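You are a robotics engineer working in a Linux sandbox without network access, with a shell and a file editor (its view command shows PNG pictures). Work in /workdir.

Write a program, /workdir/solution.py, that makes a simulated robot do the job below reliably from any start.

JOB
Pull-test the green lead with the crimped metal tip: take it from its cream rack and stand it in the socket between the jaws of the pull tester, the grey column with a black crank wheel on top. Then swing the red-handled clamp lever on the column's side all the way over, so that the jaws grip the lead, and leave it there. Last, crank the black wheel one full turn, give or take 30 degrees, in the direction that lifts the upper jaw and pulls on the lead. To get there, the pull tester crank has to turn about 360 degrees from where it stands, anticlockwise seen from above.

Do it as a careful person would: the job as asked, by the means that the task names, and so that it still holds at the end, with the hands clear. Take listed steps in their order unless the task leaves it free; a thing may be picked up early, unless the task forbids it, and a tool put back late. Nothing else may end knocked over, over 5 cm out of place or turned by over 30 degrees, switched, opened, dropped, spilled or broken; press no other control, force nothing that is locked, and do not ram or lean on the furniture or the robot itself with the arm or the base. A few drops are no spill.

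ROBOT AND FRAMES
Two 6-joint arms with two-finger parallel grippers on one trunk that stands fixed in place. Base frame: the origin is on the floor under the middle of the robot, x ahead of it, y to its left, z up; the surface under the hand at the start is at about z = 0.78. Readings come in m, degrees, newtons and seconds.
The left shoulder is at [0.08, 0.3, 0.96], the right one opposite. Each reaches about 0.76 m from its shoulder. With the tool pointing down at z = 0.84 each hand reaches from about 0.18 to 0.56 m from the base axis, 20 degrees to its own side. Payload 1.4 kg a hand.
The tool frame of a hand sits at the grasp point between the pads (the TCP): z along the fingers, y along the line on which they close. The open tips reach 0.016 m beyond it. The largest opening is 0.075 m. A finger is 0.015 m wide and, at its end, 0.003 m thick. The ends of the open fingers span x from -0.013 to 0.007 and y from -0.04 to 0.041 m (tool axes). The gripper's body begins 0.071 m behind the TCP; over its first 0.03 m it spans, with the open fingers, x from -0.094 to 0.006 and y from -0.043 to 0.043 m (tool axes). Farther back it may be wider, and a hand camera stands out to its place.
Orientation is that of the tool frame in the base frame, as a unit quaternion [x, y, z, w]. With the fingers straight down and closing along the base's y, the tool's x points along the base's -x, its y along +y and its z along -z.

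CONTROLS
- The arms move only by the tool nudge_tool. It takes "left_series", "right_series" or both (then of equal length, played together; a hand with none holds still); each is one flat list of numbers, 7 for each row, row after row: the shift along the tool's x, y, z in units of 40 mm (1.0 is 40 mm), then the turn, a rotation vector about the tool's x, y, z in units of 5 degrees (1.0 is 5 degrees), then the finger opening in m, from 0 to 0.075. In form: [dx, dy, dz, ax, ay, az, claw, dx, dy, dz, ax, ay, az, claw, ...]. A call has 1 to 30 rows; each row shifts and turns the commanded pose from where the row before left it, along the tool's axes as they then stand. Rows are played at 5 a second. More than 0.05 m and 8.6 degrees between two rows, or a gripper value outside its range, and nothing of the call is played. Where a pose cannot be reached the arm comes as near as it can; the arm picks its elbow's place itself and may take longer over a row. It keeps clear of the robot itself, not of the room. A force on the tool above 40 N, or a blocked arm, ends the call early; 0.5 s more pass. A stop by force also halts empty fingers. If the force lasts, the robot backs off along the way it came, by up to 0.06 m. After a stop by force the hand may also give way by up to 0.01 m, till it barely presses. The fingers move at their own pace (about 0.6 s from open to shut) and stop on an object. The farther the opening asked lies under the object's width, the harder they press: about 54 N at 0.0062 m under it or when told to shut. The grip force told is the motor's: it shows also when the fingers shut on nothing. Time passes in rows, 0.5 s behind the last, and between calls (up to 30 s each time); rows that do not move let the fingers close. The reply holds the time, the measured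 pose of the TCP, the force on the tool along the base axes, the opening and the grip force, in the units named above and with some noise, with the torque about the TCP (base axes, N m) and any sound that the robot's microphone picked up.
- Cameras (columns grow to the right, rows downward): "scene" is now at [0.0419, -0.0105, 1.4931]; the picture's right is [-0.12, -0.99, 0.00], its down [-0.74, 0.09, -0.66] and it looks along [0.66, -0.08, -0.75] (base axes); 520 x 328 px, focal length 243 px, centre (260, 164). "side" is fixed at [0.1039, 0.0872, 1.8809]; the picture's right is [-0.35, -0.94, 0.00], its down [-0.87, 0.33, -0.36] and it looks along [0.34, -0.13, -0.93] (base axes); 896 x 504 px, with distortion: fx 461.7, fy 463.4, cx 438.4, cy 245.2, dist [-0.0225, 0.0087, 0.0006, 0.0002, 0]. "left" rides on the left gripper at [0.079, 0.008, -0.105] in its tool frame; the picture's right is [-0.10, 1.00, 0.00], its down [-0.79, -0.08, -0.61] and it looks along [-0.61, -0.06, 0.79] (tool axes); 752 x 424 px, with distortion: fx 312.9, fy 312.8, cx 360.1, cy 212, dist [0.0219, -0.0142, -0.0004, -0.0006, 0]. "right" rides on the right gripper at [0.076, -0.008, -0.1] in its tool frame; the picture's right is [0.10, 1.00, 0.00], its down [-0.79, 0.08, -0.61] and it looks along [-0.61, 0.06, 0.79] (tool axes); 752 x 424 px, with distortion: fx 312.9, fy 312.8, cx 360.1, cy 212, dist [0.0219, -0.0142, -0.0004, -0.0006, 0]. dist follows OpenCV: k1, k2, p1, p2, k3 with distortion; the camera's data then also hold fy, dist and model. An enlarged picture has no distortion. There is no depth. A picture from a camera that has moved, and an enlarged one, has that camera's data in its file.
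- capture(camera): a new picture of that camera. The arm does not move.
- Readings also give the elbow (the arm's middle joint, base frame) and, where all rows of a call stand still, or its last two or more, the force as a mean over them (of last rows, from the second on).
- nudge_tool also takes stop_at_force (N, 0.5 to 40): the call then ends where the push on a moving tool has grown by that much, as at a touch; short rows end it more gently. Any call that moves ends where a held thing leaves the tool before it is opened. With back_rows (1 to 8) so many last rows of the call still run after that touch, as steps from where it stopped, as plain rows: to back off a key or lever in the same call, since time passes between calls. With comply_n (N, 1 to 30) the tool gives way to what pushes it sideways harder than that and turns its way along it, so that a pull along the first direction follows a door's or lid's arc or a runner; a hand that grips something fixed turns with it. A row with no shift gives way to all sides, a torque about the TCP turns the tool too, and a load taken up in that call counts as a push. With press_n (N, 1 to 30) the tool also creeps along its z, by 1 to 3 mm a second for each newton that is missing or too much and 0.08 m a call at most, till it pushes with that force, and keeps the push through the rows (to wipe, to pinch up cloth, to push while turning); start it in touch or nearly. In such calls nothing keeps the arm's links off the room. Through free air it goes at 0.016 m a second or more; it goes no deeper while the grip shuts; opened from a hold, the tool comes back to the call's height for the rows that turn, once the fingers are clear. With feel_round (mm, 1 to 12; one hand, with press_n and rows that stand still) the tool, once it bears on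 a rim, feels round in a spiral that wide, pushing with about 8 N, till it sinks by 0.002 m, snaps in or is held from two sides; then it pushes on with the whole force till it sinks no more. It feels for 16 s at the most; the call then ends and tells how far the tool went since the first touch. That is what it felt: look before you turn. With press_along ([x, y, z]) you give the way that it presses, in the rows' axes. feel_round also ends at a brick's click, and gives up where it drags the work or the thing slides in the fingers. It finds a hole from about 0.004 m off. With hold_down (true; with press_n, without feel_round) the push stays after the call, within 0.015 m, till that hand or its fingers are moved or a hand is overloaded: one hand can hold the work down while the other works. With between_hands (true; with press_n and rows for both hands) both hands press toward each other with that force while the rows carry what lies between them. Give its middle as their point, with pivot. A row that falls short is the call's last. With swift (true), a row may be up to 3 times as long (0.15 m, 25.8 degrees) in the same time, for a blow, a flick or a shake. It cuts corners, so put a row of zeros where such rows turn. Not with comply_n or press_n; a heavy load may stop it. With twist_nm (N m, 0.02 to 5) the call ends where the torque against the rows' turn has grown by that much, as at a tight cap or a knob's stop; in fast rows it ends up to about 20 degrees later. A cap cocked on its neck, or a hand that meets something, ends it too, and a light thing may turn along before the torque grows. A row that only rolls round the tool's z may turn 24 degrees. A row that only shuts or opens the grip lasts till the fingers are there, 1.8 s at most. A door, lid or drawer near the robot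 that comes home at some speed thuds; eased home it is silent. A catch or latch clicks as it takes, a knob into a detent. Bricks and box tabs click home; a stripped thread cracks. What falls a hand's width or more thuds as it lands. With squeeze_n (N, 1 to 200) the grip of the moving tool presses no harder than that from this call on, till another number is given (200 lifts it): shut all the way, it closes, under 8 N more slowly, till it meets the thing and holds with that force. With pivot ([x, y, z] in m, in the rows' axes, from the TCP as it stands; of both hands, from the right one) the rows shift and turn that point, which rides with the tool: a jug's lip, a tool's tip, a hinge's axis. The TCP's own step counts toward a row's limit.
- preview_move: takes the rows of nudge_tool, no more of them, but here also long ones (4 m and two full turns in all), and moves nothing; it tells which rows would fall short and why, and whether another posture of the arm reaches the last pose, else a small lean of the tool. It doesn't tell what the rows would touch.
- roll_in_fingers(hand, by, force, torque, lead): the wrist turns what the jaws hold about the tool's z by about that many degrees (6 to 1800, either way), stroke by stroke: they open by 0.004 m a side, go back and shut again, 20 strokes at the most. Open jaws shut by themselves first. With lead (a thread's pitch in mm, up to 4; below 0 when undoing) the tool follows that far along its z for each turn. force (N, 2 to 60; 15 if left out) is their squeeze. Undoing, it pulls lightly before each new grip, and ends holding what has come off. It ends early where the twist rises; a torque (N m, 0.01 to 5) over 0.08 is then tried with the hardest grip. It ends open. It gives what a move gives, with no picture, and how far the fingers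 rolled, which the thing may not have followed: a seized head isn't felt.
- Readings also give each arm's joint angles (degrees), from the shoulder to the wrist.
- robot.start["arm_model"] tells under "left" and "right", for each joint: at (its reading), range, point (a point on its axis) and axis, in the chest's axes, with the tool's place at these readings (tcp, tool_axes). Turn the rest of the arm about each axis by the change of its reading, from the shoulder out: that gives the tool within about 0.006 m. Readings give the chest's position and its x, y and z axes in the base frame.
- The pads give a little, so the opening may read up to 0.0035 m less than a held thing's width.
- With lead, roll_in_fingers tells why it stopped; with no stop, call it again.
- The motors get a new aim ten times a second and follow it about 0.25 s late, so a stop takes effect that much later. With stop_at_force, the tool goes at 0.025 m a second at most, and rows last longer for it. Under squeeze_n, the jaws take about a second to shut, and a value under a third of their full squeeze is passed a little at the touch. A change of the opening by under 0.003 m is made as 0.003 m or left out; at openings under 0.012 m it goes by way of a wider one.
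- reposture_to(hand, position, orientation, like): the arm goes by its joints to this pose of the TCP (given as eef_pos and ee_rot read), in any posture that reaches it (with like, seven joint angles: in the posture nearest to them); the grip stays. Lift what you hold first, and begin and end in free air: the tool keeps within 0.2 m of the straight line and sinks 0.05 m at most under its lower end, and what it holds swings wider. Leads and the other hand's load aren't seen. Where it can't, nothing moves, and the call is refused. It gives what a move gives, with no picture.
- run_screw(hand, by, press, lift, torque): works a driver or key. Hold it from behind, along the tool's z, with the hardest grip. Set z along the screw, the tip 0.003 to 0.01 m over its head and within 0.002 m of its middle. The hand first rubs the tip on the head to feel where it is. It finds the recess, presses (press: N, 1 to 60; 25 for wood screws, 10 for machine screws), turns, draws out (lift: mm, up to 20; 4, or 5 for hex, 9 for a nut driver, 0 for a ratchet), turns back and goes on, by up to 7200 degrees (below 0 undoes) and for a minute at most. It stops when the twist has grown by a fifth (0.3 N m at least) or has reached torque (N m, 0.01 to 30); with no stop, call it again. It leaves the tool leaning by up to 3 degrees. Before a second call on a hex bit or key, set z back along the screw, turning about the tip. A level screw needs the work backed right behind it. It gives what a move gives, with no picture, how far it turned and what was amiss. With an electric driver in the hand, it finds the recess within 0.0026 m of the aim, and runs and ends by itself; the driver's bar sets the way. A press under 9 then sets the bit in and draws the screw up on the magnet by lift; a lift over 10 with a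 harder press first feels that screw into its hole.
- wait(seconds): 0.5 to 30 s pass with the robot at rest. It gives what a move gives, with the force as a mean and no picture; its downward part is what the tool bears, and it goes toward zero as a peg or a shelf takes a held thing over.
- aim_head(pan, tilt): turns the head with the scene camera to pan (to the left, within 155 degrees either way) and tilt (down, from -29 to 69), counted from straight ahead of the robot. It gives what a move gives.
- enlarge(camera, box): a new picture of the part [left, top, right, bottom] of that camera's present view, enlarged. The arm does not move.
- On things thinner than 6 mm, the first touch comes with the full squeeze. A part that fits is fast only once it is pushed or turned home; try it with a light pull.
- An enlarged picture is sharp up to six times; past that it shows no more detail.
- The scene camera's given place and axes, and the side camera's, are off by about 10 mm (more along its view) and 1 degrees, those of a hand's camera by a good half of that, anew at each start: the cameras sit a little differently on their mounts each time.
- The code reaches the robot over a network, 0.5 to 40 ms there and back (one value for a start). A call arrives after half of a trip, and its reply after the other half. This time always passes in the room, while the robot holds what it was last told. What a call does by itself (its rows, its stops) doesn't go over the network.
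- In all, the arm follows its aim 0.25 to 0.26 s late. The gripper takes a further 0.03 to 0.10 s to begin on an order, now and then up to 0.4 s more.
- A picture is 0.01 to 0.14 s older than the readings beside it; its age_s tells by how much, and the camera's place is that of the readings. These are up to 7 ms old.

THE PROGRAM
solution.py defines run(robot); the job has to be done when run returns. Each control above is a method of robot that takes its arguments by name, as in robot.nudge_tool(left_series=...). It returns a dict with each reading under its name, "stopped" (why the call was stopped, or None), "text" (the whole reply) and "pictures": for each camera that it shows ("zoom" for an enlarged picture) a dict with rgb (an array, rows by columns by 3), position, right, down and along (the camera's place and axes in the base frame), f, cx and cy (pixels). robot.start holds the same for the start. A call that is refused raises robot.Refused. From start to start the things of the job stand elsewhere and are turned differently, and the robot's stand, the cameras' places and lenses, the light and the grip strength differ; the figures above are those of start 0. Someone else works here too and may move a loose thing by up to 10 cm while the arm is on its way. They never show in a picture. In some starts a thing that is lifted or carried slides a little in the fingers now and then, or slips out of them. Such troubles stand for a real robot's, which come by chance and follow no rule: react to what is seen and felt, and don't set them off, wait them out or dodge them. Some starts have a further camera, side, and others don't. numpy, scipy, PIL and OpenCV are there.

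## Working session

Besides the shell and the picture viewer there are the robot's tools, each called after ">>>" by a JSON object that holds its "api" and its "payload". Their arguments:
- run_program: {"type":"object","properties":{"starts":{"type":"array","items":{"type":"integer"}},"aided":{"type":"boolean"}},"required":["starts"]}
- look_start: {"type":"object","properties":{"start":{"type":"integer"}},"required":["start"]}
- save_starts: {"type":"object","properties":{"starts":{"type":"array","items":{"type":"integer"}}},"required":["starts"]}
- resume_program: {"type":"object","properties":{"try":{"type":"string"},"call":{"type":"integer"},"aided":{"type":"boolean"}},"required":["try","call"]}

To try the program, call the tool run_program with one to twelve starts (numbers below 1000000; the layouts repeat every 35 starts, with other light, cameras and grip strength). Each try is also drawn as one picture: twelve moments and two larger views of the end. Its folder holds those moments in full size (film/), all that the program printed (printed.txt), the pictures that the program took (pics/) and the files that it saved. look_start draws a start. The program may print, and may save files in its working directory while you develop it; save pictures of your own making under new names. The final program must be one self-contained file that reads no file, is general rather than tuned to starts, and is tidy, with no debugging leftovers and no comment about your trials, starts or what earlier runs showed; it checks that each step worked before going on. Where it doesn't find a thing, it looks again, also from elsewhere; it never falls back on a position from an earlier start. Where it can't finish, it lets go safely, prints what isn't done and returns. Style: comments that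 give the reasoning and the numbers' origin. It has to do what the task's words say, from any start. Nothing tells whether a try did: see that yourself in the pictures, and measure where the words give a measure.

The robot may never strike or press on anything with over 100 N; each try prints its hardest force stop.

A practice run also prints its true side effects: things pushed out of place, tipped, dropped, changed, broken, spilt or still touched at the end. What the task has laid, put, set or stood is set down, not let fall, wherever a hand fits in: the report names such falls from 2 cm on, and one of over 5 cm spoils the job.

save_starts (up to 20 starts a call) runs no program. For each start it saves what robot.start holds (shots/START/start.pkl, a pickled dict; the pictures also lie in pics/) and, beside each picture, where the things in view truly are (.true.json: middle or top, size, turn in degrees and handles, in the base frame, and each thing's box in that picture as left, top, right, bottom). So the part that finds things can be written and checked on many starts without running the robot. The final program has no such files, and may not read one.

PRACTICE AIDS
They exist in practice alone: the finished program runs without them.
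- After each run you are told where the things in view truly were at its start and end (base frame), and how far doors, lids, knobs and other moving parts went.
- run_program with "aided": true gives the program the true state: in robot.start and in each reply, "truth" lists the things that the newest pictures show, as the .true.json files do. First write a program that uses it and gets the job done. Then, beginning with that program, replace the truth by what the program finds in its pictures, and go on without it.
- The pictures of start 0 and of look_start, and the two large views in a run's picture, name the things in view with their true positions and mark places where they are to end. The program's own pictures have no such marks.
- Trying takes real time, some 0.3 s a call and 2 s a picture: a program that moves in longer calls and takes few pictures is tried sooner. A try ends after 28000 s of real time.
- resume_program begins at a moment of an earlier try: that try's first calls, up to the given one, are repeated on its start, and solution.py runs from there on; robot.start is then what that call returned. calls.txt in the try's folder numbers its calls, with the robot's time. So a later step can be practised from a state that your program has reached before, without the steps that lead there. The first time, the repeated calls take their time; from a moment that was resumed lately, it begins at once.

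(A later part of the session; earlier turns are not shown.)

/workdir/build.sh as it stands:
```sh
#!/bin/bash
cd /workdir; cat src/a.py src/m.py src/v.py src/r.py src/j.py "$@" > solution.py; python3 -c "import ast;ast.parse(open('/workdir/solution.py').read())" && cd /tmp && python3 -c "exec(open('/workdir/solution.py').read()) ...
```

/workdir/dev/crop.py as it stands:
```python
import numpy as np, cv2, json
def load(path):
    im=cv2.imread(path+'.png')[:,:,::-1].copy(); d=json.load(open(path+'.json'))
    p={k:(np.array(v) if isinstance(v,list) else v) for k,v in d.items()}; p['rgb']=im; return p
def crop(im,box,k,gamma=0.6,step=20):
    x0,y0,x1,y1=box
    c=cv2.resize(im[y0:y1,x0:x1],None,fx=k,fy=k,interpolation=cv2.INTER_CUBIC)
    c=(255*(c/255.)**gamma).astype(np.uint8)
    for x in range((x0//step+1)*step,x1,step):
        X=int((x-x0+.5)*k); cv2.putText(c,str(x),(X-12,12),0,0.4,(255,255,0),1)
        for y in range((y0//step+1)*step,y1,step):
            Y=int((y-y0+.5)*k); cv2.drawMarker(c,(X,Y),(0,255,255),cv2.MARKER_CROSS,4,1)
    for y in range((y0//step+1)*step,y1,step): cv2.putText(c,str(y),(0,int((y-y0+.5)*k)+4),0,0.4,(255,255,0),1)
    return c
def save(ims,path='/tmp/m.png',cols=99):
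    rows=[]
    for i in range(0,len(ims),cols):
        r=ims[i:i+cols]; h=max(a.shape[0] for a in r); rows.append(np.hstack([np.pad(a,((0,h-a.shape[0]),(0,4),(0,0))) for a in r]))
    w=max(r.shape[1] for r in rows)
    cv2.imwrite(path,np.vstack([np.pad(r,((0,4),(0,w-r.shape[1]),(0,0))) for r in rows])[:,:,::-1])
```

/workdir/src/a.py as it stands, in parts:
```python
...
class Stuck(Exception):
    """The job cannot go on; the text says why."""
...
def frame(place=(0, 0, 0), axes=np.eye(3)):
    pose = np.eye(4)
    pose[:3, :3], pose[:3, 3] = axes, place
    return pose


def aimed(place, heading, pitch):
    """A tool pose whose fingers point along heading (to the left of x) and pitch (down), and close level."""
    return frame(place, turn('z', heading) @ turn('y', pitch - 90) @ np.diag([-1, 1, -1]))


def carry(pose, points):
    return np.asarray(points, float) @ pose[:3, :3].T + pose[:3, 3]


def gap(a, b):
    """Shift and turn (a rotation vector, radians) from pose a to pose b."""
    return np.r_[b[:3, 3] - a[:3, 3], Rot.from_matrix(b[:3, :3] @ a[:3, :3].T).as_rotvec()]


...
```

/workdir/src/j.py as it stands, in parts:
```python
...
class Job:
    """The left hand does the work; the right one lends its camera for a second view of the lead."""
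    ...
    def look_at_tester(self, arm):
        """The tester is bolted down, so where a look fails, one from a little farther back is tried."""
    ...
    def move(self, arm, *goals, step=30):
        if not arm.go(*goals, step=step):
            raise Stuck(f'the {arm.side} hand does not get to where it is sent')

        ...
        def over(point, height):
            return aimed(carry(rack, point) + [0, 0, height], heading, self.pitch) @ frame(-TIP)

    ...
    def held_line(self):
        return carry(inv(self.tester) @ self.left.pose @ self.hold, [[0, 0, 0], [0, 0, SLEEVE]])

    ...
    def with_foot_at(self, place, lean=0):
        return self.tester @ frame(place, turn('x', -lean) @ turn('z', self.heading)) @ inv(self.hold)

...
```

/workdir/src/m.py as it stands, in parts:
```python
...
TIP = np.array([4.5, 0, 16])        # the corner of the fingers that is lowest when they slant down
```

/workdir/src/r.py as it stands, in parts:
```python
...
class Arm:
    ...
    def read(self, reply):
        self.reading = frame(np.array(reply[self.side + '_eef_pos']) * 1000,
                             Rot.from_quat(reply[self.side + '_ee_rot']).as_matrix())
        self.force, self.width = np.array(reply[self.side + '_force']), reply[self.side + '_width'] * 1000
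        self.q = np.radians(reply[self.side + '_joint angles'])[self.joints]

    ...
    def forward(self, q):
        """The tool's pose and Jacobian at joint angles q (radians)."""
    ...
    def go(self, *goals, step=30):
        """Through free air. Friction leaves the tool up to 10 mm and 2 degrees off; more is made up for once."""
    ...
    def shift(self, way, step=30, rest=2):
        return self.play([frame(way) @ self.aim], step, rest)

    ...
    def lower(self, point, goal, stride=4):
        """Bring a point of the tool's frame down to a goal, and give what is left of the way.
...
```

```bash
cd /workdir; cat src/j.py
```

```text
# ---------------------------------------------------------------- the job

class Lost(Stuck):
    """The lead is not where it was held or put."""


class Job:
    """The left hand does the work; the right one lends its camera for a second view of the lead."""
    # Least share of edge samples that a true fit puts on edges; false fits get about half of what true ones do.
    LEAST = {RACK: 0.27, OPEN_TESTER: 0.19, CLAMPED_TESTER: 0.19, FAR_TESTER: 0.25}
    HEAD_AIMS = ((0, 57), (20, 62), (-20, 62), (0, 45))     # the first shows the bench from its edge to its back

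    def __init__(self, robot):
        self.robot = robot
        self.left, self.right = (Arm(robot.start, side, self.call) for side in ('left', 'right'))
        self.to_do = ['the lead is not in the socket', 'the lever is not over', 'the crank has not made its turn']
        self.tester, self.jaws = None, OPEN_TESTER
        self.hold = None            # the lead's foot and axis (z) in the left tool's frame

    def call(self, control, **arguments):
        reply = getattr(self.robot, control)(**arguments)
        self.left.read(reply)
        self.right.read(reply)
        return reply

    # ---- looking

    def picture(self, camera):
        return View(self.robot.capture(camera=camera)['pictures'][camera])

    def zoom(self, camera, fit, point, times):
        """A Fit carried over to an enlarged picture round a point."""
        half = fit.view.size / 2 / times
        middle = np.clip(fit.pixel(point), half + 0.01, fit.view.size - half - 0.01)
        view = View(self.robot.enlarge(camera=camera, box=np.r_[middle - half, middle + half].tolist())['pictures']['zoom'])
        return Fit(view, fit.shape, fit.camera @ inv(fit.view.pose) @ view.pose)

    def calibrate(self):
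        """The left camera sits a little off its told place; the open fingers in its picture tell where."""
        view, arm = View(self.robot.start['pictures']['left']), self.left
        fit = find(view, Fingers(arm.claw), arm.told_mount, 0.1, (-1.5, 0, 1.5), (0.93, 0.96, 1, 1.04, 1.08))
        self.note('calib', fit.score, gap(arm.told_mount, fit.camera) * [1, 1, 1, 57, 57, 57])
        if fit.score > 0.3:
            arm.mount = fit.camera

    def survey(self, rough, fine, height, period, yaws):
        """Poses of a thing, as the head camera finds them and an enlarged picture bears them out."""
        for pan, tilt in self.HEAD_AIMS:
            self.call('aim_head', pan=pan, tilt=tilt)
            view = self.picture('scene')
            for pose in candidates(view, rough, height, period, yaws):
                close = self.zoom('scene', Fit(view, fine, inv(pose) @ view.pose), fine.centre, 2.5)
                fit = find(close.view, fine, close.camera, 0.03)
                self.note('survey', pose[:3, 3], fit.score)
                if fit.score > self.LEAST[fine]:
                    yield on_bench(fit, fit.view.pose, height, period), fit

    def glance(self, arm, shape, pose):
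        """A hand's picture, with its camera where the last look and the moves since have put it."""
        view = self.picture(arm.side)
        arm.reading = view.pose @ inv(arm.told_mount)       # the arm may have crept since its last reply
        return Fit(view, shape, inv(pose) @ arm.pose @ arm.mount)

    def look(self, arm, shape, pose):
        """Find a thing in a hand's picture and correct that hand's pose by it; None if it isn't seen."""
        for slack, rolls, scales in ((0.17, (-4, 0, 4), (0.93, 1, 1.07)), (0.35, (-9, -3, 3, 9), (0.8, 0.9, 1, 1.1, 1.2))):
            guess = self.glance(arm, shape, pose)
            fit = find(guess.view, shape, guess.camera, slack, rolls, scales)
            self.note('look', arm.side, fit.score, gap(arm.pose, pose @ fit.camera @ inv(arm.mount)) * [1, 1, 1, 57, 57, 57])
            if fit.score > self.LEAST[shape]:
                arm.correct(pose @ fit.camera @ inv(arm.mount))
                return fit
        return None

    def look_at_tester(self, arm):
        """The tester is bolted down, so where a look fails, one from a little farther back is tried."""
        fit = self.look(arm, self.jaws, self.tester)
        if fit is None:
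            arm.shift(self.tester[:3, :3] @ [-10, 0, 15], step=8)
            fit = self.look(arm, self.jaws, self.tester)
        if fit is None:
            raise Stuck(f'the {arm.side} camera does not find the tester')
        return fit

    def move(self, arm, *goals, step=30):
        if not arm.go(*goals, step=step):
            raise Stuck(f'the {arm.side} hand does not get to where it is sent')

    def note(self, *a):
        pass

    # ---- finding the tester

    def find_tester(self):
        for self.tester, fit in self.survey(FAR_TESTER, FAR_TESTER, BENCH + FLOOR, 360, range(-40, 41, 8)):
            knob = knob_place(fit, 0, 180)
            self.note('crank', knob, red_handle.last, 'lever', lever_angle(fit), red_handle.last)
            if knob is not None:
                self.crank_start = knob[0]
                break
        else:
            raise Stuck('the pull tester is not found')
        # One slant serves rack and socket. The hand's camera hangs under the fingers, and clears the rack's other
        # leads down to 38 degrees; steeper than 48 it no longer sees the socket.
        for self.pitch, self.heading in ((48, 0), (46, 0), (44, -5), (42, -10), (40, -15), (38, -25)):
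            goal = self.tester @ aimed([5, 0, 200], self.heading, self.pitch)
            if np.degrees(norm(gap(goal, self.left.in_reach(goal))[3:])) < 0.5:
                break
        self.note('pitch', self.pitch, self.heading)

    # ---- taking the lead

    def green_top(self, fit, pockets):
        """The pocket of the green crimped lead and the top of its blade, in the rack's frame; None if not there."""
        for pocket in pockets:
            foot, neck, share = trace(fit, RACK_BLOCK, pocket, pocket + [0, 0, SLEEVE], 9)
            point = collar(fit, foot, neck, 12) if share > 0.5 else None
            self.note('green', pocket[1], share, point, share > .5 and collar.last)
            if point is not None:
                # The collar's height is known, so its line of sight tells how the lead leans in depth, too.
                ray = point - fit.eye
                neck = fit.eye + ray * (pocket[2] + SLEEVE - fit.eye[2]) / ray[2]
                return pocket, pocket + unit(neck - pocket) * LENGTH
        return None

    def take_from(self, rack):
        """Pinch the green lead's blade and lift it clear; False if it isn't in this rack or wasn't caught."""
        arm = self.left
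        heading = np.clip(bearing(rack[:3, 0]), -30, 30)

        def over(point, height):
            return aimed(carry(rack, point) + [0, 0, height], heading, self.pitch) @ frame(-TIP)

        arm.claw = 24               # 11 mm of room a side, and short of the neighbours 40 mm away
        fit = arm.go(over([0, 0, 126], 55)) and self.look(arm, RACK, rack)
        found = fit and self.green_top(fit, POCKETS)
        if not found:
            return False
        fit = arm.go(over(found[1], 30), over(found[1], 16), step=15) and self.look(arm, RACK, rack)
        found = fit and self.green_top(fit, [found[0]])
        if not found:
            return False
        # The blade is 12 long. Its flats keep the lead from rocking, and a short hold lets it go deep in the socket.
        pocket, top = found
        miss = arm.lower(TIP, carry(rack, top - [0, 0, 9]))
        self.note('miss', miss)
        arm.grip(0)
        fit = self.look(arm, RACK, rack)
        self.hold = inv(arm.pose) @ frame(carry(rack, pocket), turn('z', heading))
        self.note('tip', carry(inv(rack) @ arm.pose, TIP) - top, arm.width)
        arm.shift([0, 0, 70], step=10)
        return True

    def take(self):
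        self.move(self.left, self.left.ready)
        for rack, _ in self.survey(RACK_BLOCK, RACK, BENCH, 180, range(-90, 90, 9)):
            if self.take_from(rack):
                ahead = rack[:3, 0] * 35
                self.left.shift(ahead + [0, 0, 10])
                return
            self.left.shift([0, 0, 50])
            self.move(self.left, self.left.ready)
        raise Stuck('the green crimped lead is not found')

    # ---- standing it in the socket

    def held_line(self):
        return carry(inv(self.tester) @ self.left.pose @ self.hold, [[0, 0, 0], [0, 0, SLEEVE]])

    def measure_hold(self, reach):
        """Where the lead sits in the fingers: its line from both hands' cameras, its height from the collar."""
        fits = [self.look_at_tester(self.left)]
        foot, neck = self.held_line()
        fits.append(self.zoom('right', self.look_at_tester(self.right), (foot + neck) / 2, 2))
        normals, levels = [], []
        for fit in fits:
            a, b, share = trace(fit, self.jaws, foot, neck, reach)
            self.note('  trace', a, b, share)
            if share < 0.5:
                raise Lost('the lead has left the fingers')
            normals.append(unit(np.cross(a - fit.eye, b - fit.eye)))
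            levels.append(normals[-1] @ fit.eye)
        old = foot, neck
        foot, neck = (np.linalg.solve(normals + [[0, 0, 1]], levels + [point[2]]) for point in (foot, neck))
        up, point = unit(neck - foot), collar(fits[0], foot, neck, 12)
        foot = (neck if point is None else point) - SLEEVE * up
        self.note('stereo', foot, foot + SLEEVE * up, 'moved', foot - old[0], foot + SLEEVE * up - old[1], point is not None, collar.last)
        side = unit(np.cross((inv(self.tester) @ self.left.pose @ self.hold)[:3, 1], up))
        self.hold = inv(self.left.pose) @ self.tester @ frame(foot, np.c_[side, np.cross(up, side), up])
        return foot

    def with_foot_at(self, place, lean=0):
        return self.tester @ frame(place, turn('x', -lean) @ turn('z', self.heading)) @ inv(self.hold)

    def lower_foot(self, height, stride=4):
        return self.left.lower(self.hold[:3, 3], carry(self.tester, [0, 0, height]), stride)

    def stand(self):
        arm = self.left
        # The lead goes into the middle of the open jaws from the front, its foot 23 over the socket's rim.
        self.move(arm, self.with_foot_at([-70, 4.5, 70]))
        self.look_at_tester(arm)
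        self.move(arm, self.with_foot_at([-45, 4.5, 68]))
        # The right camera looks across the left one's line of sight, from over the tester's box.
        self.move(self.right, self.right.ready, self.tester @ aimed([-120, -150, 210], 60, 50))
        self.measure_hold(25)
        for _ in range(4):
            # Leaning 1.5 degrees to the left keeps the lead's top off the fixed jaws, which flank the hole.
            self.move(arm, self.with_foot_at([0, 3, 68], 1.5), step=8)
            self.look_at_tester(arm)
            self.note('miss', self.lower_foot(RIM + 9))
            foot = self.measure_hold(8)
            for _ in range(4):
                if np.abs(foot[:2]).max() < 1 or foot[2] < RIM + 1:
                    break
                arm.shift(self.tester[:3, :3] @ [*-foot[:2], -0.5], step=2)
                self.look_at_tester(arm)
                foot = self.held_line()[0]
                self.note('  foot', foot)
            self.note('miss', self.lower_foot(RIM - 9, 3))
            foot = self.measure_hold(8)
            if foot[2] < RIM - 4 and np.abs(foot[:2]).max() < 4.5:
                break
            arm.shift([0, 0, 30], step=5)
            self.measure_hold(12)
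        else:
            raise Stuck('the lead does not go into the socket')
        # Down till the fingers are just over the upper jaws; the socket guides the last centimetre.
        self.note('miss', self.lower_foot(max(JAW_TOP + 2 - (inv(self.hold) @ [*TIP, 1])[2], 2)))
        self.look_at_tester(arm)
        self.note('release at', self.held_line())
        arm.grip(16)
        self.hold = None
        arm.shift(self.tester[:3, :3] @ [-30, 0, 40], step=15)
        fit = self.look_at_tester(arm)
        foot, neck, share = trace(fit, self.jaws, np.zeros(3), np.array([0, 0, SLEEVE]), 10)
        point = collar(fit, foot, neck, 12)
        self.note('stands', foot, neck, share, point, collar.last)
        self.move(self.right, self.right.ready)

    # ---- the lever

    def throw_lever(self):
        arm = self.left

        def grasp(angle, up=0):
            # The fingers point along the handle, toward its pivot, and so close along the way that it goes.
            return self.tester @ aimed(round_about(LEVER_PIVOT + [0, 0, 3 + up], LEVER_OPEN + angle, 68), -60 + angle * 50 / LEVER_SWING, pitch)

        pitch = 45
        angle = 0
        for _ in range(3):
            arm.claw = 40
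            self.move(arm, grasp(angle, 70), grasp(angle, 30))
            fit = self.look_at_tester(arm)
            self.note('lever', lever_angle(fit), red_handle.last)
            self.note('miss', arm.lower(np.zeros(3), grasp(angle)[:3, 3], 8))
            self.look_at_tester(arm)
            arm.grip(0)
            reached = arm.drive(grasp, angle, LEVER_SWING + 10, 7)
            arm.grip(36)
            arm.shift([0, 0, 60], step=15)
            self.jaws = CLAMPED_TESTER
            angle = lever_angle(self.look_at_tester(arm))
            self.note('lever', reached, angle, red_handle.last)
            if angle is not None and angle > LEVER_SWING - 5:
                return
        raise Stuck('the lever does not go all the way over')

    # ---- the crank

    def crank_stroke(self, angle, end):
        """Take the knob from angle to end, let go, and give the angle at which it is then seen."""
        arm, middle = self.left, (angle + end) / 2
        heading = bearing(carry(self.tester, CRANK_AXIS) - arm.points[0])       # straight from the shoulder
        # The knob is fixed in the wheel, so the hand swings with it. On the far side the fingertips hold it,
        # which spares 6 mm of reach.
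        short = 6 * np.cos(np.radians(middle + bearing(self.tester[:3, 0]) - heading))

        def grasp(angle):
            place = carry(self.tester, round_about(CRANK_AXIS + [0, 0, KNOB_TOP - 16], angle, CRANK_ARM))
            return aimed(place, heading + 0.8 * np.clip(angle - middle, -25, 25), 20) @ frame([0, 0, -short])

        goal = arm.in_reach(grasp(angle))
        self.move(arm, goal, step=10)
        arm.settle(goal, 5)
        self.note('stroke', angle, end, gap(arm.pose, grasp(angle)) * [1, 1, 1, 57, 57, 57])
        arm.grip(0, squeeze_n=25)
        angle = arm.drive(grasp, angle, end, 12)
        arm.grip(50)
        knob = knob_place(self.glance(arm, self.jaws, self.tester), angle, 35, 8)
        arm.note('knob', angle, knob, red_handle.last)
        if knob is None:            # the wheel can hide it from a low hand; the hand's own angle has to do then
            return angle
        arm.offset -= self.tester[:3, :3] @ round_about(0, knob[0], knob[1] - CRANK_ARM)    # it is on its circle
        return knob[0]

    def crank(self):
        arm = self.left
        arm.claw = 50
        self.move(arm, self.tester @ aimed([-40, 30, 250], -25, 30), arm.in_reach(self.tester @ aimed([10, -5, 285], -30, 25)))
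        fit = self.look_at_tester(arm)
        self.note('crank', knob_place(fit, 0, 180), red_handle.last)
        angle, end = self.crank_start, self.crank_start + 360
        for _ in range(14):
            if end - angle < 8:
                break
            angle = self.crank_stroke(angle, angle + 4 + (end - angle) / np.ceil((end - angle) / 46))
        self.move(arm, arm.in_reach(self.tester @ aimed([10, -5, 285], -30, 25)), step=15)
        fit = self.look_at_tester(arm)
        self.note('crank', knob_place(fit, 0, 180), red_handle.last)
        self.move(arm, self.tester @ aimed([-100, 100, 260], -20, 45), arm.ready)
        for _, fit in self.survey(FAR_TESTER, FAR_TESTER, BENCH + FLOOR, 360, range(-40, 41, 8)):
            self.note('crank', knob_place(fit, 0, 180), red_handle.last, 'lever', lever_angle(fit), red_handle.last)
            break


def run(robot):
    job = Job(robot)
    try:
        job.calibrate()
        job.find_tester()
        job.take()
        job.stand()
        job.throw_lever()
        job.crank()
    except Stuck as trouble:
        print('Not done:', trouble)
```

```bash
cd /workdir; ls runs | tail -12; cut -c1-210 runs/017_start24/log.txt | tail -n +1 | head -120
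```

```text
012_start0
013_start0
014_start0
015_start0
016_start19
016_start23
017_start10
017_start19
017_start24
017_start43
017_start52
017_start6
0 calib 0.62 [-5.3  0.1 10.2 -0.4  0.  -0.1] 
1 survey [441.6  11.5 800. ] 0.46 
1 crank (-90.00 45.00) 0.84 lever 0.00 0.78 
1 pitch 48 0 
6 go left True [308.1 300.3 985.1] [-1.4  0.  -3.5  0.   0.6 -0.3]  F[ 0.5  0.  -1.8] w75.1 L0.0 C-0.0
7 survey [266.6  -0.  780. ] 0.40 
13 go left True [256.4  -2.9 975.9] [ 1.3  4.4 -0.8 -0.3  0.3 -0.3]  F[-0.1  3.8 -1.3] w24.1 L0.0 C-0.0
13 look left 0.43 [-5.8  0.4 -1.   2.6 -2.9  2.3] 
13 green -80.00 0.05 None False 
13 green -40.00 0.00 None False 
13 green 0.00 0.00 None False 
13 green 40.00 0 None False 
13 green 80.00 0 None False 
18 go left True [308.1 300.3 985.1] [ 1.1  0.5 -1.9  0.2 -0.5  0.5]  F[-1.7  0.  -1.5] w24.1 L0.0 C-0.0
18 survey [516.8 -52.2 780. ] 0.22 
18 survey [ 829.6 -169.8  780. ] 0.10 
18 survey [188.1 459.3 780. ] 0.17 
22 survey [270.   -5.6 780. ] 0.38 
27 go left True [261.1  -8.2 975.9] [-2.7  3.7 -0.7  0.2  0.4 -0.4]  F[-1.7  6.2 -2.6] w24.1 L0.0 C-0.0
27 look left 0.39 [ 3.8 -4.6 -1.4  0.2  0.4  0.4] 
27 green -80.00 0.00 None False 
27 green -40.00 0.00 None False 
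27 green 0.00 0.00 None False 
27 green 40.00 0 None False 
27 green 80.00 0 None False 
32 go left True [308.1 300.3 985.1] [-3.5  0.  -3.   0.1 -0.2  0.1]  F[-2.  -0.5 -1.9] w24.1 L0.0 C-0.0
32 survey [521.5 -57.7 780. ] 0.21 
32 survey [ 838.2 -191.   780. ] 0.13 
32 survey [267.6 471.9 780. ] 0.26 
37 survey [262.7   2.  780. ] 0.39 
42 go left True [256.5   3.2 975.9] [-1.4  3.3  0.5 -0.1  0.5 -0.2]  F[-1.1  2.8 -0.9] w24.1 L0.0 C-0.0
42 look left 0.42 [-4.1 11.2 -0.3  0.1  0.2 -0.1] 
42 green -80.00 0.00 None False 
42 green -40.00 0.00 None False 
42 green 0.00 0.00 None False 
42 green 40.00 1.00 [ -0.   40.  106.2] ([31.2 84.3 49.2] [66.3 61.1 23.1]) 
45 go left True [256.1  43.2 936.9] [ 1.3 -0.4  2.9  0.  -0.1  0.1]  F[-0.2 -2.7  0.7] w24.1 L0.0 C-0.0
45 look left 0.47 [-1.3 -0.7 -0.1 -0.2  0.5 -0.1] 
45 green 40.00 1.00 [ -0.   39.9 106.2] ([26.4 78.8 45.4] [52.8 48.8 17.2]) 
58 miss [-0.5  0.7  1.1] 
59 look left 0.49 [ 0.2  0.4  0.5  0.1  0.1 -0. ] 
59 tip [ 1.2  0.2 -9.9] 1.50 
65 go left True [367.5  17.3 993. ] [-0.2 -2.1  1.6 -0.3 -0.5  0. ]  F[-3.6  2.9 -1.6] w1.5 L0.0 C-0.0
65     true lead [385.  14. 929.] 1 
65 look left 0.35 [-4.9 -8.1 -1.7  0.1  1.2  0.4] 
68 go left True [392.5  17.3 991. ] [-2.9 -0.5  0.3 -0.2 -0.2  0.2]  F[-1.7  0.7  0. ] w1.5 L0.0 C-0.0
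72 go right True [ 323.8 -137.4 1010. ] [-0.7 -1.9  1.1 -0.1  0.1 -0.6]  F[-1.2 -1.4  0.5] w75.1 L0.0 C-0.0
72     true lead [412.  23. 926.] 1 
72 look left 0.35 [-0.8 -0.5 -0.8  0.   0.4  0.2] 
72 look right 0.30 [-19.7 -14.4   4.5   1.   -0.2   0.5] 
72   trace [-48.6   2.3  67.5] [-48.2   3.2 166. ] 1.00 
72   trace [-48.8   3.1  67.5] [-48.7   3.4 166. ] 1.00 
72 stereo [-49.1   2.4  67.7] [-48.8   3.2 166.2] moved [-0.6 -0.6  0.2] [-0.6  0.   0.2] True ([32.3 92.6 54.3] [77.6 67.2 27.8]) 
77 go left True [438.1  18.7 990.8] [-0.2 -1.5  4.  -0.2 -0.2  0.4]  F[-3.7  2.9 -2.5] w1.5 L0.0 C-0.0
77     true lead [460.  21. 930.] 2 
77 look left 0.37 [-1.1 -1.2 -0.9 -0.1  0.5  0.1] 
85 miss [0.5 0.  0.3] 
85     true lead [461.  22. 912.] 2 
85 look left 0.39 [0.1 0.6 0.  0.1 0.  0.1] 
85 look right 0.29 [-0.2 -0.3  0.2 -0.   0.   0. ] 
85   trace [ 0.2  0.8 53.8] [  0.9   3.5 152.3] 1.00 
85   trace [-0.2  1.1 53.8] [  0.9   3.5 152.3] 1.00 
85 stereo [-0.4  0.9 53.8] [  0.9   3.5 152.3] moved [-0.6  0.   0. ] [ 0. -0. -0.] True ([29.3 82.  48.1] [65.5 57.1 23.1]) 
103 miss [-3.6  1.7 -8.7] 
103     true lead [462.  23. 904.] 6 
103 look left 0.38 [ 0.8  0.2  0.6 -0.1 -0.2  0. ] 
103 look right 0.29 [ 0.2  0.6 -0.3  0.  -0.1 -0. ] 
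103   trace [ 5.4 -2.3 45.5] [ -1.3   6.3 143.4] 1.00 
103   trace [ 4.8 -1.8 45.4] [ -1.2   6.2 143.4] 1.00 
103 stereo [ 4.5 -2.3 45.4] [ -1.1   6.3 143.4] moved [-1.  -0.1 -0.1] [ 0.2 -0.  -0. ] True ([30.6 88.3 51.6] [78.1 67.3 27.9]) 
108     true lead [448.  31. 906.] 3 
108 look left 0.38 [-0.1  0.1 -1.   0.   0.1  0.1] 
108 look right 0.28 [ 0.4  0.4 -0.3  0.  -0.   0. ] 
108   trace [-13.2   7.5  47.2] [-13.1  13.  145.5] 1.00 
108   trace [-17.    9.9  47. ] [-15.8  14.6 145.4] 1.00 
108 stereo [-18.2   7.9  48.4] [-16.6  13.2 146.7] moved [-5.   0.3  1.2] [-3.6  0.2  1.2] True ([31.6 89.2 52.1] [71.4 62.  25.4]) 
112 go left True [440.7  18.5 989.4] [ 0.2 -1.2  2.8 -0.8  0.   0.1]  F[-3.4  1.9 -2. ] w1.5 L0.0 C-0.0
112     true lead [465.  21. 928.] 3 
112 look left 0.39 [-0.9 -0.8 -0.4  0.   0.1 -0.1] 
123 miss [-0.4  0.   0.1] 
123     true lead [466.  22. 912.] 3 
123 look left 0.38 [-0.  -0.1  0.2  0.  -0.  -0. ] 
123 look right 0.30 [-0.1 -0.   0.1 -0.   0.   0. ] 
123   trace [ 0.9  0.1 54.3] [  0.9   3.7 152.8] 1.00 
123   trace [ 4.1 -2.2 54.4] [  3.2   2.2 152.8] 1.00 
123 stereo [ 5.5 -0.2 53.4] [  4.2   3.5 151.8] moved [ 4.6 -0.2 -1. ] [ 3.3 -0.3 -1. ] True ([31.2 90.9 53.2] [74.  64.2 26.9]) 
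127     true lead [462.  25. 904.] 2 
127 look left 0.40 [ 0.8  1.9 -0.3  0.   0.   0.2] 
127   foot [ 1.   3.7 45.4] 
141 miss [-3.9  1.8 -8.3] 
141     true lead [462.  23. 904.] 6 
141 look left 0.36 [ 1.2  0.8  1.   0.1 -0.3  0. ] 
141 look right 0.29 [-0.  -0.2  0.   0.   0.   0.1] 
141   trace [ 6.2 -1.3 45.4] [ -2.6   5.  143.3] 1.00 
141   trace [ 5.9 -1.  45.4] [ -2.6   4.9 143.4] 1.00 
141 stereo [ 5.7 -1.3 45.4] [ -2.5   4.9 143.3] moved [-0.6 -0.1 -0.1] [ 0.1  0.  -0. ] True ([29.9 87.8 50.8] [71.9 62.  24.7]) 
145     true lead [445.  32. 906.] 2 
145 look left 0.38 [-0.5 -0.4 -0.3 -0.   0.1  0. ] 
145 look right 0.29 [-0.2 -0.1  0.2  0.   0.  -0. ] 
145   trace [-15.5  10.4  46.9] [-16.9  12.9 145.4] 1.00 
145   trace [-15.2  10.3  46.9] [-16.8  12.9 145.4] 1.00 
145 stereo [-15.1  10.4  46.8] [-16.8  12.9 145.3] moved [ 0.4 -0.  -0.1] [ 0.1 -0.  -0.1] True ([29.1 88.3 51.5] [70.8 61.9 25.4]) 
150 go left True [437.5  18.7 990.6] [ 0.2 -0.4  4.3 -0.5 -0.6  0.2]  F[-3.5  3.5 -2.1] w1.5 L0.0 C-0.0
150     true lead [461.  21. 931.] 2 
150 look left 0.38 [-1.9 -2.5 -0.2 -0.1  0.1 -0.3] 
158 miss [ 1.  -0.4  1.3] 
158     true lead [461.  23. 912.] 2 
158 look left 0.40 [0.1 0.7 0.2 0.1 0.  0. ] 
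158 look right 0.29 [-0.2 -0.4  0.  -0.   0.   0. ] 
158   trace [ 0.5  1.2 52.9] [  0.2   4.  151.4] 1.00 
158   trace [ 0.3  1.4 52.9] [ -0.    4.2 151.4] 1.00 
158 stereo [ 0.1  1.3 53.1] [ -0.1   4.1 151.6] moved [-0.4  0.   0.2] [-0.3 -0.   0.2] True ([27.6 81.8 48.2] [65.5 56.9 23.1]) 
162     true lead [461.  23. 912.] 2 
162 look left 0.40 [ 0.2  0.3 -0.1  0.   0.   0. ] 
162   foot [ 0.1  1.3 52.9] 
164     true lead [461.  23. 909.] 2 
164 look left 0.40 [ 0.8  0.2 -0.2  0.   0.   0.1] 
164   foot [-0.3  1.7 50.7] 
166     true lead [461.  23. 907.] 1 
166 look left 0.39 [ 0.1  0.6  0.2 -0.  -0.   0.1] 
```

```bash
cd /workdir; ls runs/017_start24/pics | grep png | tr '\n' ' '; echo; cat dev/lib.py dev/mont.py; sed -n 1,140p runs/017_start24/calls.txt | cut -c1-100 | awk 'NR>55' | head -70
```

```text
000_left.png 000_right.png 000_scene.png 000_side.png 002_scene.png 003_zoom.png 007_scene.png 008_zoom.png 011_left.png 015_zoom.png 016_zoom.png 017_zoom.png 019_scene.png 020_zoom.png 023_left.png 027_zoom.png 028_zoom.png 029_zoom.png 031_scene.png 032_zoom.png 035_left.png 037_left.png 052_left.png 057_left.png 061_left.png 062_right.png 063_zoom.png 065_left.png 074_left.png 075_right.png 076_zoom.png 093_left.png 094_right.png 095_zoom.png 098_left.png 099_right.png 100_zoom.png 102_left.png 113_left.png 114_right.png 115_zoom.png 117_left.png 130_left.png 131_right.png 132_zoom.png 135_left.png 136_right.png 137_zoom.png 139_left.png 147_left.png 148_right.png 149_zoom.png 152_left.png 154_left.png 156_left.png 158_left.png 172_left.png 173_right.png 174_zoom.png 176_left.png 177_right.png 178_zoom.png 181_left.png 189_left.png 190_right.png 192_zoom.png 194_left.png 196_left.png 211_left.png 212_right.png 213_zoom.png 216_left.png 217_right.png 218_zoom.png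 
import sys,pickle,json,time,glob
sys.path.insert(0,'/workdir/dev')
for _f in 'amvrj': exec(open(f'/workdir/src/{_f}.py').read())
from crop import load,save
np.set_printoptions(precision=1,suppress=True,linewidth=170)
def over(fit,k=2,box=None,extra=None):
    x0,y0,x1,y1=box or (0,0,*fit.view.size)
    im=cv2.resize(fit.view.rgb[y0:y1,x0:x1],None,fx=k,fy=k,interpolation=cv2.INTER_CUBIC); im=(255*(im/255.)**.7).astype(np.uint8)
    for uv in fit.outline()[1]: cv2.circle(im,tuple(((uv-[x0,y0]+.5)*k).astype(int)),1,(255,255,0),-1)
    if extra is not None:
        for uv in fit.pixel(extra): cv2.circle(im,tuple(((uv-[x0,y0]+.5)*k).astype(int)),1,(0,255,255),-1)
    return im
import sys
from PIL import Image, ImageDraw
# mont.py cols scale files...
cols=int(sys.argv[1]); sc=float(sys.argv[2]); fs=sys.argv[3:]
ims=[Image.open(f).convert('RGB') for f in fs]
ims=[i.resize((int(i.width*sc),int(i.height*sc)),Image.LANCZOS) for i in ims]
w=max(i.width for i in ims); h=max(i.height for i in ims)
W=Image.new('RGB',(w*cols,h*((len(ims)+cols-1)//cols)))
for k,i in enumerate(ims):
    ImageDraw.Draw(i).text((2,2),'/'.join(fs[k].split('/')[-3:]),fill=(255,255,0)); W.paste(i,(w*(k%cols),h*(k//cols)))
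W.save('/tmp/m.png')
56 80.3 s nudge_tool
57 81.7 s nudge_tool
58 83.0 s nudge_tool
59 84.2 s nudge_tool
60 85.1 s nudge_tool
61 85.1 s capture
62 86.2 s capture
63 87.5 s enlarge
64 88.7 s nudge_tool
65 89.8 s nudge_tool
66 91.0 s nudge_tool
67 92.1 s nudge_tool
68 93.3 s nudge_tool
69 94.4 s nudge_tool
70 95.5 s nudge_tool
71 96.7 s nudge_tool
72 98.0 s nudge_tool
73 99.3 s nudge_tool
74 100.5 s nudge_tool
75 101.8 s nudge_tool
76 103.2 s nudge_tool
77 103.2 s capture
78 104.3 s capture
79 105.7 s enlarge
80 108.0 s nudge_tool
81 108.1 s capture
82 109.2 s capture
83 110.5 s enlarge
84 112.5 s nudge_tool
85 112.5 s capture
86 115.0 s nudge_tool
87 116.3 s nudge_tool
88 117.6 s nudge_tool
89 119.0 s nudge_tool
90 119.9 s nudge_tool
91 120.8 s nudge_tool
92 121.8 s nudge_tool
93 122.7 s nudge_tool
94 122.8 s capture
95 123.9 s capture
96 125.2 s enlarge
97 126.7 s nudge_tool
98 126.8 s capture
99 129.2 s nudge_tool
100 130.4 s nudge_tool
101 131.5 s nudge_tool
102 132.7 s nudge_tool
103 134.0 s nudge_tool
104 135.3 s nudge_tool
105 136.7 s nudge_tool
106 138.0 s nudge_tool
107 139.3 s nudge_tool
108 140.7 s nudge_tool
109 140.7 s capture
110 141.8 s capture
111 143.0 s enlarge
112 145.4 s nudge_tool
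113 145.4 s capture
114 146.6 s capture
115 147.8 s enlarge
116 149.6 s nudge_tool
117 149.6 s capture
118 152.0 s nudge_tool
119 153.3 s nudge_tool
120 154.7 s nudge_tool
121 156.0 s nudge_tool
122 157.2 s nudge_tool
123 158.1 s nudge_tool
124 158.1 s capture
125 159.2 s capture
```

```bash
cd /workdir; P=runs/017_start24/pics; python3 dev/mont.py 2 1 $P/011_left.png $P/035_left.png $P/074_left.png $P/076_zoom.png $P/093_left.png $P/095_zoom.png
```

```text
(no output)
```

View /tmp/m.png

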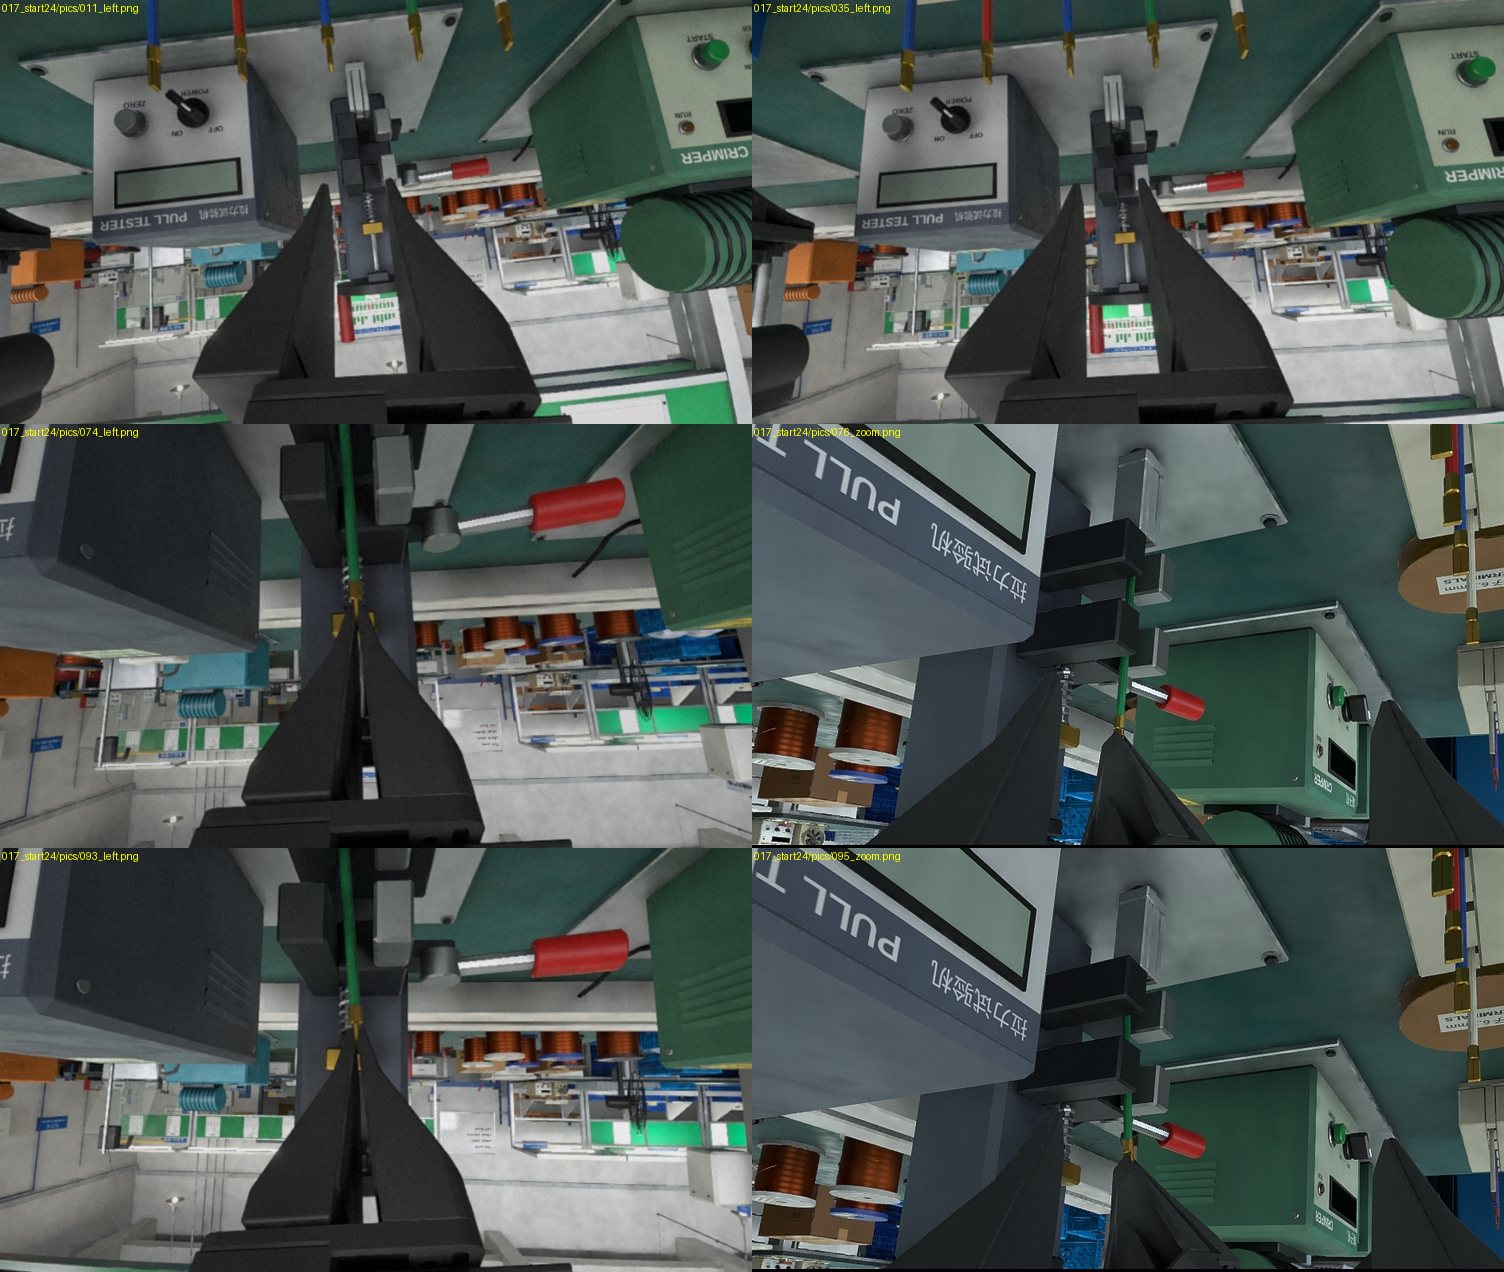

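```bash
cd /workdir; python3 - <<'E'
import re
s=open('src/j.py').read()
s=s.replace("""        def over(point, height):
            return aimed(carry(rack, point) + [0, 0, height], heading, self.pitch) @ frame(-TIP)
""","""        def over(point, height, pitch=self.pitch):
            return aimed(carry(rack, point) + [0, 0, height], heading, pitch) @ frame(-TIP)
""")
s=s.replace("arm.go(over([0, 0, 126], 55))","arm.go(over([-30, 0, 126], 45, 70))")
open('src/j.py','w').write(s)
E
cat > dev/exp1.py <<'E'
def _stand(self):
    arm=self.left
    self.move(arm, self.with_foot_at([-70, 4.5, 70]))
    self.look_at_tester(arm)
    def st(tag):
        qc=least_squares(lambda q: gap(arm.aim, arm.forward(q)[0])*np.repeat([1,100],3), arm.q).x
        print(tag, self.held_line()[0], 'dq', np.array2string(np.degrees(qc-arm.q),precision=2), 'q', np.degrees(arm.q), 'F',arm.force, file=_F, flush=True)
    def up():
        self.move(arm, self.with_foot_at([-70, 4.5, 70]))
        self.move(arm, self.with_foot_at([-40, 3, 68]),step=8); st('at')
    up()
    for i in range(14):
        arm.shift([0,0,-3],step=2,rest=1); st('A')
    up()
    _sh=arm.shift
    def sh(*a,**k):
        r=_sh(*a,**k); st('B'); return r
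    arm.shift=sh
    arm.lower(self.hold[:3,3],carry(self.tester,[-40,0,54]))
    st('--')
    arm.lower(self.hold[:3,3],carry(self.tester,[-40,0,36]),3)
    arm.shift=_sh
    up()
    for i in range(4):
        arm.shift([0,0,-10],step=3,rest=1); st('C')
    raise Stuck('exp')
Job.stand=_stand
E
./build.sh dev/dbg.py dev/exp1.py
```

```text
(no output)
```

>>> {"api": "run_program", "payload": {"starts": [24,6], "aided": true}}

```text
start 24: the program ran to its end; ended at 82 s after 61 calls; force stops 0; side effects: crimped lead is still touched; puller clamp was not taken as far as it goes; picture: runs/018_start24/film.png
truly, at the start (base frame, m): crimped lead middle [0.28, 0.045, 0.847], turned -180.0 degrees; pull tester lead socket top [0.46, 0.02, 0.8], turned -90.0 degrees; pull tester clamp lever middle [0.491, 0.106, 0.91], turned to 0.0 degrees (shut 0.0, open 70.0); pull tester crank middle [0.555, 0.015, 1.032], turned to -0.0 degrees (shut 0.0, open 360.0); parts bin middle [0.28, -0.33, 0.802], turned -90.0 degrees; terminal reel middle [0.28, 0.22, 0.791], turned -1.0 degrees; bare lead middle [0.28, 0.42, 0.847], turned 0.0 degrees; crimping machine start button middle [0.421, 0.349, 0.843], slid to -0.0 (shut 0.0, open 0.004); pull tester zero button middle [0.421, -0.195, 0.843], slid to -0.0 (shut 0.0, open 0.004); pull tester power switch middle [0.418, -0.137, 0.84], turned to -0.0 degrees (shut 0.0, open 90.0); bare lead middle [0.28, 0.5, 0.847], turned 0.0 degrees; lead rack middle [0.28, 0.5, 0.804], turned -90.0 degrees; crimped lead middle [0.28, 0.085, 0.847], turned 180.0 degrees; sleeved lead middle [0.28, -0.52, 0.847], turned 0.0 degrees; crimped lead middle [0.28, -0.075, 0.847], turned 180.0 degrees; sleeved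 lead middle [0.28, -0.56, 0.847], turned 0.0 degrees
truly, at the end (base frame, m): crimped lead middle [0.421, 0.022, 0.893], turned -178.0 degrees; pull tester lead socket top [0.46, 0.02, 0.8], turned -90.0 degrees; pull tester clamp lever middle [0.491, 0.106, 0.91], turned to 0.0 degrees (shut 0.0, open 70.0); pull tester crank middle [0.555, 0.015, 1.032], turned to -0.0 degrees (shut 0.0, open 360.0); pull tester upper jaw middle [0.461, 0.042, 0.907], slid to 0.0 (shut 0.0, open 0.018); pull tester lead nut middle [0.507, 0.02, 0.961], slid to -0.0 (shut 0.0, open 0.04); pull tester pulling head middle [0.491, 0.019, 0.907], slid to 0.0 (shut 0.0, open 0.042); parts bin middle [0.28, -0.33, 0.802], turned -90.0 degrees; pull tester lower jaw middle [0.461, 0.042, 0.859], slid to 0.0 (shut 0.0, open 0.018); pull tester zero button middle [0.421, -0.195, 0.843], slid to -0.0 (shut 0.0, open 0.004); crimped lead middle [0.28, 0.005, 0.847], turned -180.0 degrees; crimped lead middle [0.28, -0.035, 0.847], turned -180.0 degrees; crimped lead middle [0.28, 0.085, 0.847], turned -180.0 degrees; pull tester power switch middle [0.418, -0.137, 0.84], turned to -0.0 degrees (shut 0.0, open 90.0); crimped lead middle [0.28, -0.075, 0.847], turned -180.0 degrees; lead rack middle [0.28, 0.005, 0.804], turned 90.0 degrees
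truly, parts that move: pull tester clamp lever turns from 0 (shut) to 70 (open) degrees: 0 at the start, 0 to 0 on the way, 0 at the end; pull tester crank turns from 0 (shut) to 360 (open) degrees: -0 at the start, -0 to -0 on the way, -0 at the end; crimping machine start button slides from 0 (shut) to 4 (open) mm: -0 at the start, -0 to -0 on the way, -0 at the end; pull tester zero button slides from 0 (shut) to 4 (open) mm: -0 at the start, -0 to -0 on the way, -0 at the end; pull tester power switch turns from 0 (shut) to 90 (open) degrees: -0 at the start, -0 to -0 on the way, -0 at the end; crimping machine power switch turns from 0 (shut) to 90 (open) degrees: -0 at the start, -0 to -0 on the way, -0 at the end; pull tester upper jaw slides from 0 (shut) to 18 (open) mm: 0 at the start, 0 to 0 on the way, 0 at the end; pull tester lower jaw slides from 0 (shut) to 18 (open) mm: 0 at the start, 0 to 0 on the way, 0 at the end
Not done: exp

start 6: the program ran to its end; ended at 84 s after 65 calls; force stops 0; side effects: crimped lead is still touched; puller clamp was not taken as far as it goes; picture: runs/018_start6/film.png
truly, at the start (base frame, m): crimped lead middle [0.402, -0.04, 0.847], turned -180.0 degrees; pull tester lead socket top [0.51, 0.02, 0.8], turned -90.0 degrees; pull tester clamp lever middle [0.541, 0.106, 0.91], turned to 0.0 degrees (shut 0.0, open 70.0); pull tester crank middle [0.605, 0.015, 1.032], turned to -0.0 degrees (shut 0.0, open 360.0); parts bin middle [0.33, -0.33, 0.802], turned -90.0 degrees; terminal reel middle [0.33, 0.22, 0.791], turned -1.0 degrees; bare lead middle [0.33, 0.42, 0.847], turned 0.0 degrees; crimped lead middle [0.402, -0.16, 0.847], turned 180.0 degrees; crimping machine start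 button middle [0.471, 0.349, 0.843], slid to -0.0 (shut 0.0, open 0.004); pull tester zero button middle [0.471, -0.195, 0.843], slid to -0.0 (shut 0.0, open 0.004); bare lead middle [0.33, 0.5, 0.847], turned 0.0 degrees; crimped lead middle [0.402, -0.12, 0.847], turned 180.0 degrees; lead rack middle [0.33, 0.5, 0.804], turned -90.0 degrees; sleeved lead middle [0.33, -0.52, 0.847], turned 0.0 degrees; pull tester power switch middle [0.468, -0.137, 0.84], turned to -0.0 degrees (shut 0.0, open 90.0); crimped lead middle [0.402, -0.08, 0.847], turned 180.0 degrees
truly, at the end (base frame, m): crimped lead middle [0.47, 0.023, 0.894], turned -179.0 degrees; pull tester lead socket top [0.51, 0.02, 0.8], turned -90.0 degrees; pull tester clamp lever middle [0.541, 0.106, 0.91], turned to 0.0 degrees (shut 0.0, open 70.0); pull tester crank middle [0.605, 0.015, 1.032], turned to -0.0 degrees (shut 0.0, open 360.0); pull tester upper jaw middle [0.511, 0.042, 0.907], slid to 0.0 (shut 0.0, open 0.018); pull tester lead nut middle [0.557, 0.02, 0.961], slid to -0.0 (shut 0.0, open 0.04); pull tester pulling head middle [0.541, 0.019, 0.907], slid to 0.0 (shut 0.0, open 0.042); parts bin middle [0.33, -0.33, 0.802], turned -90.0 degrees; pull tester lower jaw middle [0.511, 0.042, 0.859], slid to 0.0 (shut 0.0, open 0.018); crimped lead middle [0.402, 0.0, 0.847], turned -180.0 degrees; crimped lead middle [0.402, -0.08, 0.847], turned -180.0 degrees; crimped lead middle [0.402, -0.16, 0.847], turned -180.0 degrees; crimped lead middle [0.402, -0.12, 0.847], turned -180.0 degrees; lead rack middle [0.402, -0.08, 0.804], turned 90.0 degrees; pull tester zero button middle [0.471, -0.195, 0.843], slid to -0.0 (shut 0.0, open 0.004); pull tester power switch middle [0.468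, -0.137, 0.84], turned to -0.0 degrees (shut 0.0, open 90.0)
truly, parts that move: pull tester clamp lever turns from 0 (shut) to 70 (open) degrees: 0 at the start, 0 to 0 on the way, 0 at the end; pull tester crank turns from 0 (shut) to 360 (open) degrees: -0 at the start, -0 to -0 on the way, -0 at the end; crimping machine start button slides from 0 (shut) to 4 (open) mm: -0 at the start, -0 to -0 on the way, -0 at the end; pull tester zero button slides from 0 (shut) to 4 (open) mm: -0 at the start, -0 to -0 on the way, -0 at the end; pull tester power switch turns from 0 (shut) to 90 (open) degrees: -0 at the start, -0 to -0 on the way, -0 at the end; pull tester upper jaw slides from 0 (shut) to 18 (open) mm: 0 at the start, 0 to 0 on the way, 0 at the end; pull tester pulling head slides from 0 (shut) to 42 (open) mm: 0 at the start, 0 to 0 on the way, 0 at the end; pull tester lead nut slides from 0 (shut) to 40 (open) mm: -0 at the start, -0 to -0 on the way, -0 at the end
Not done: exp
```

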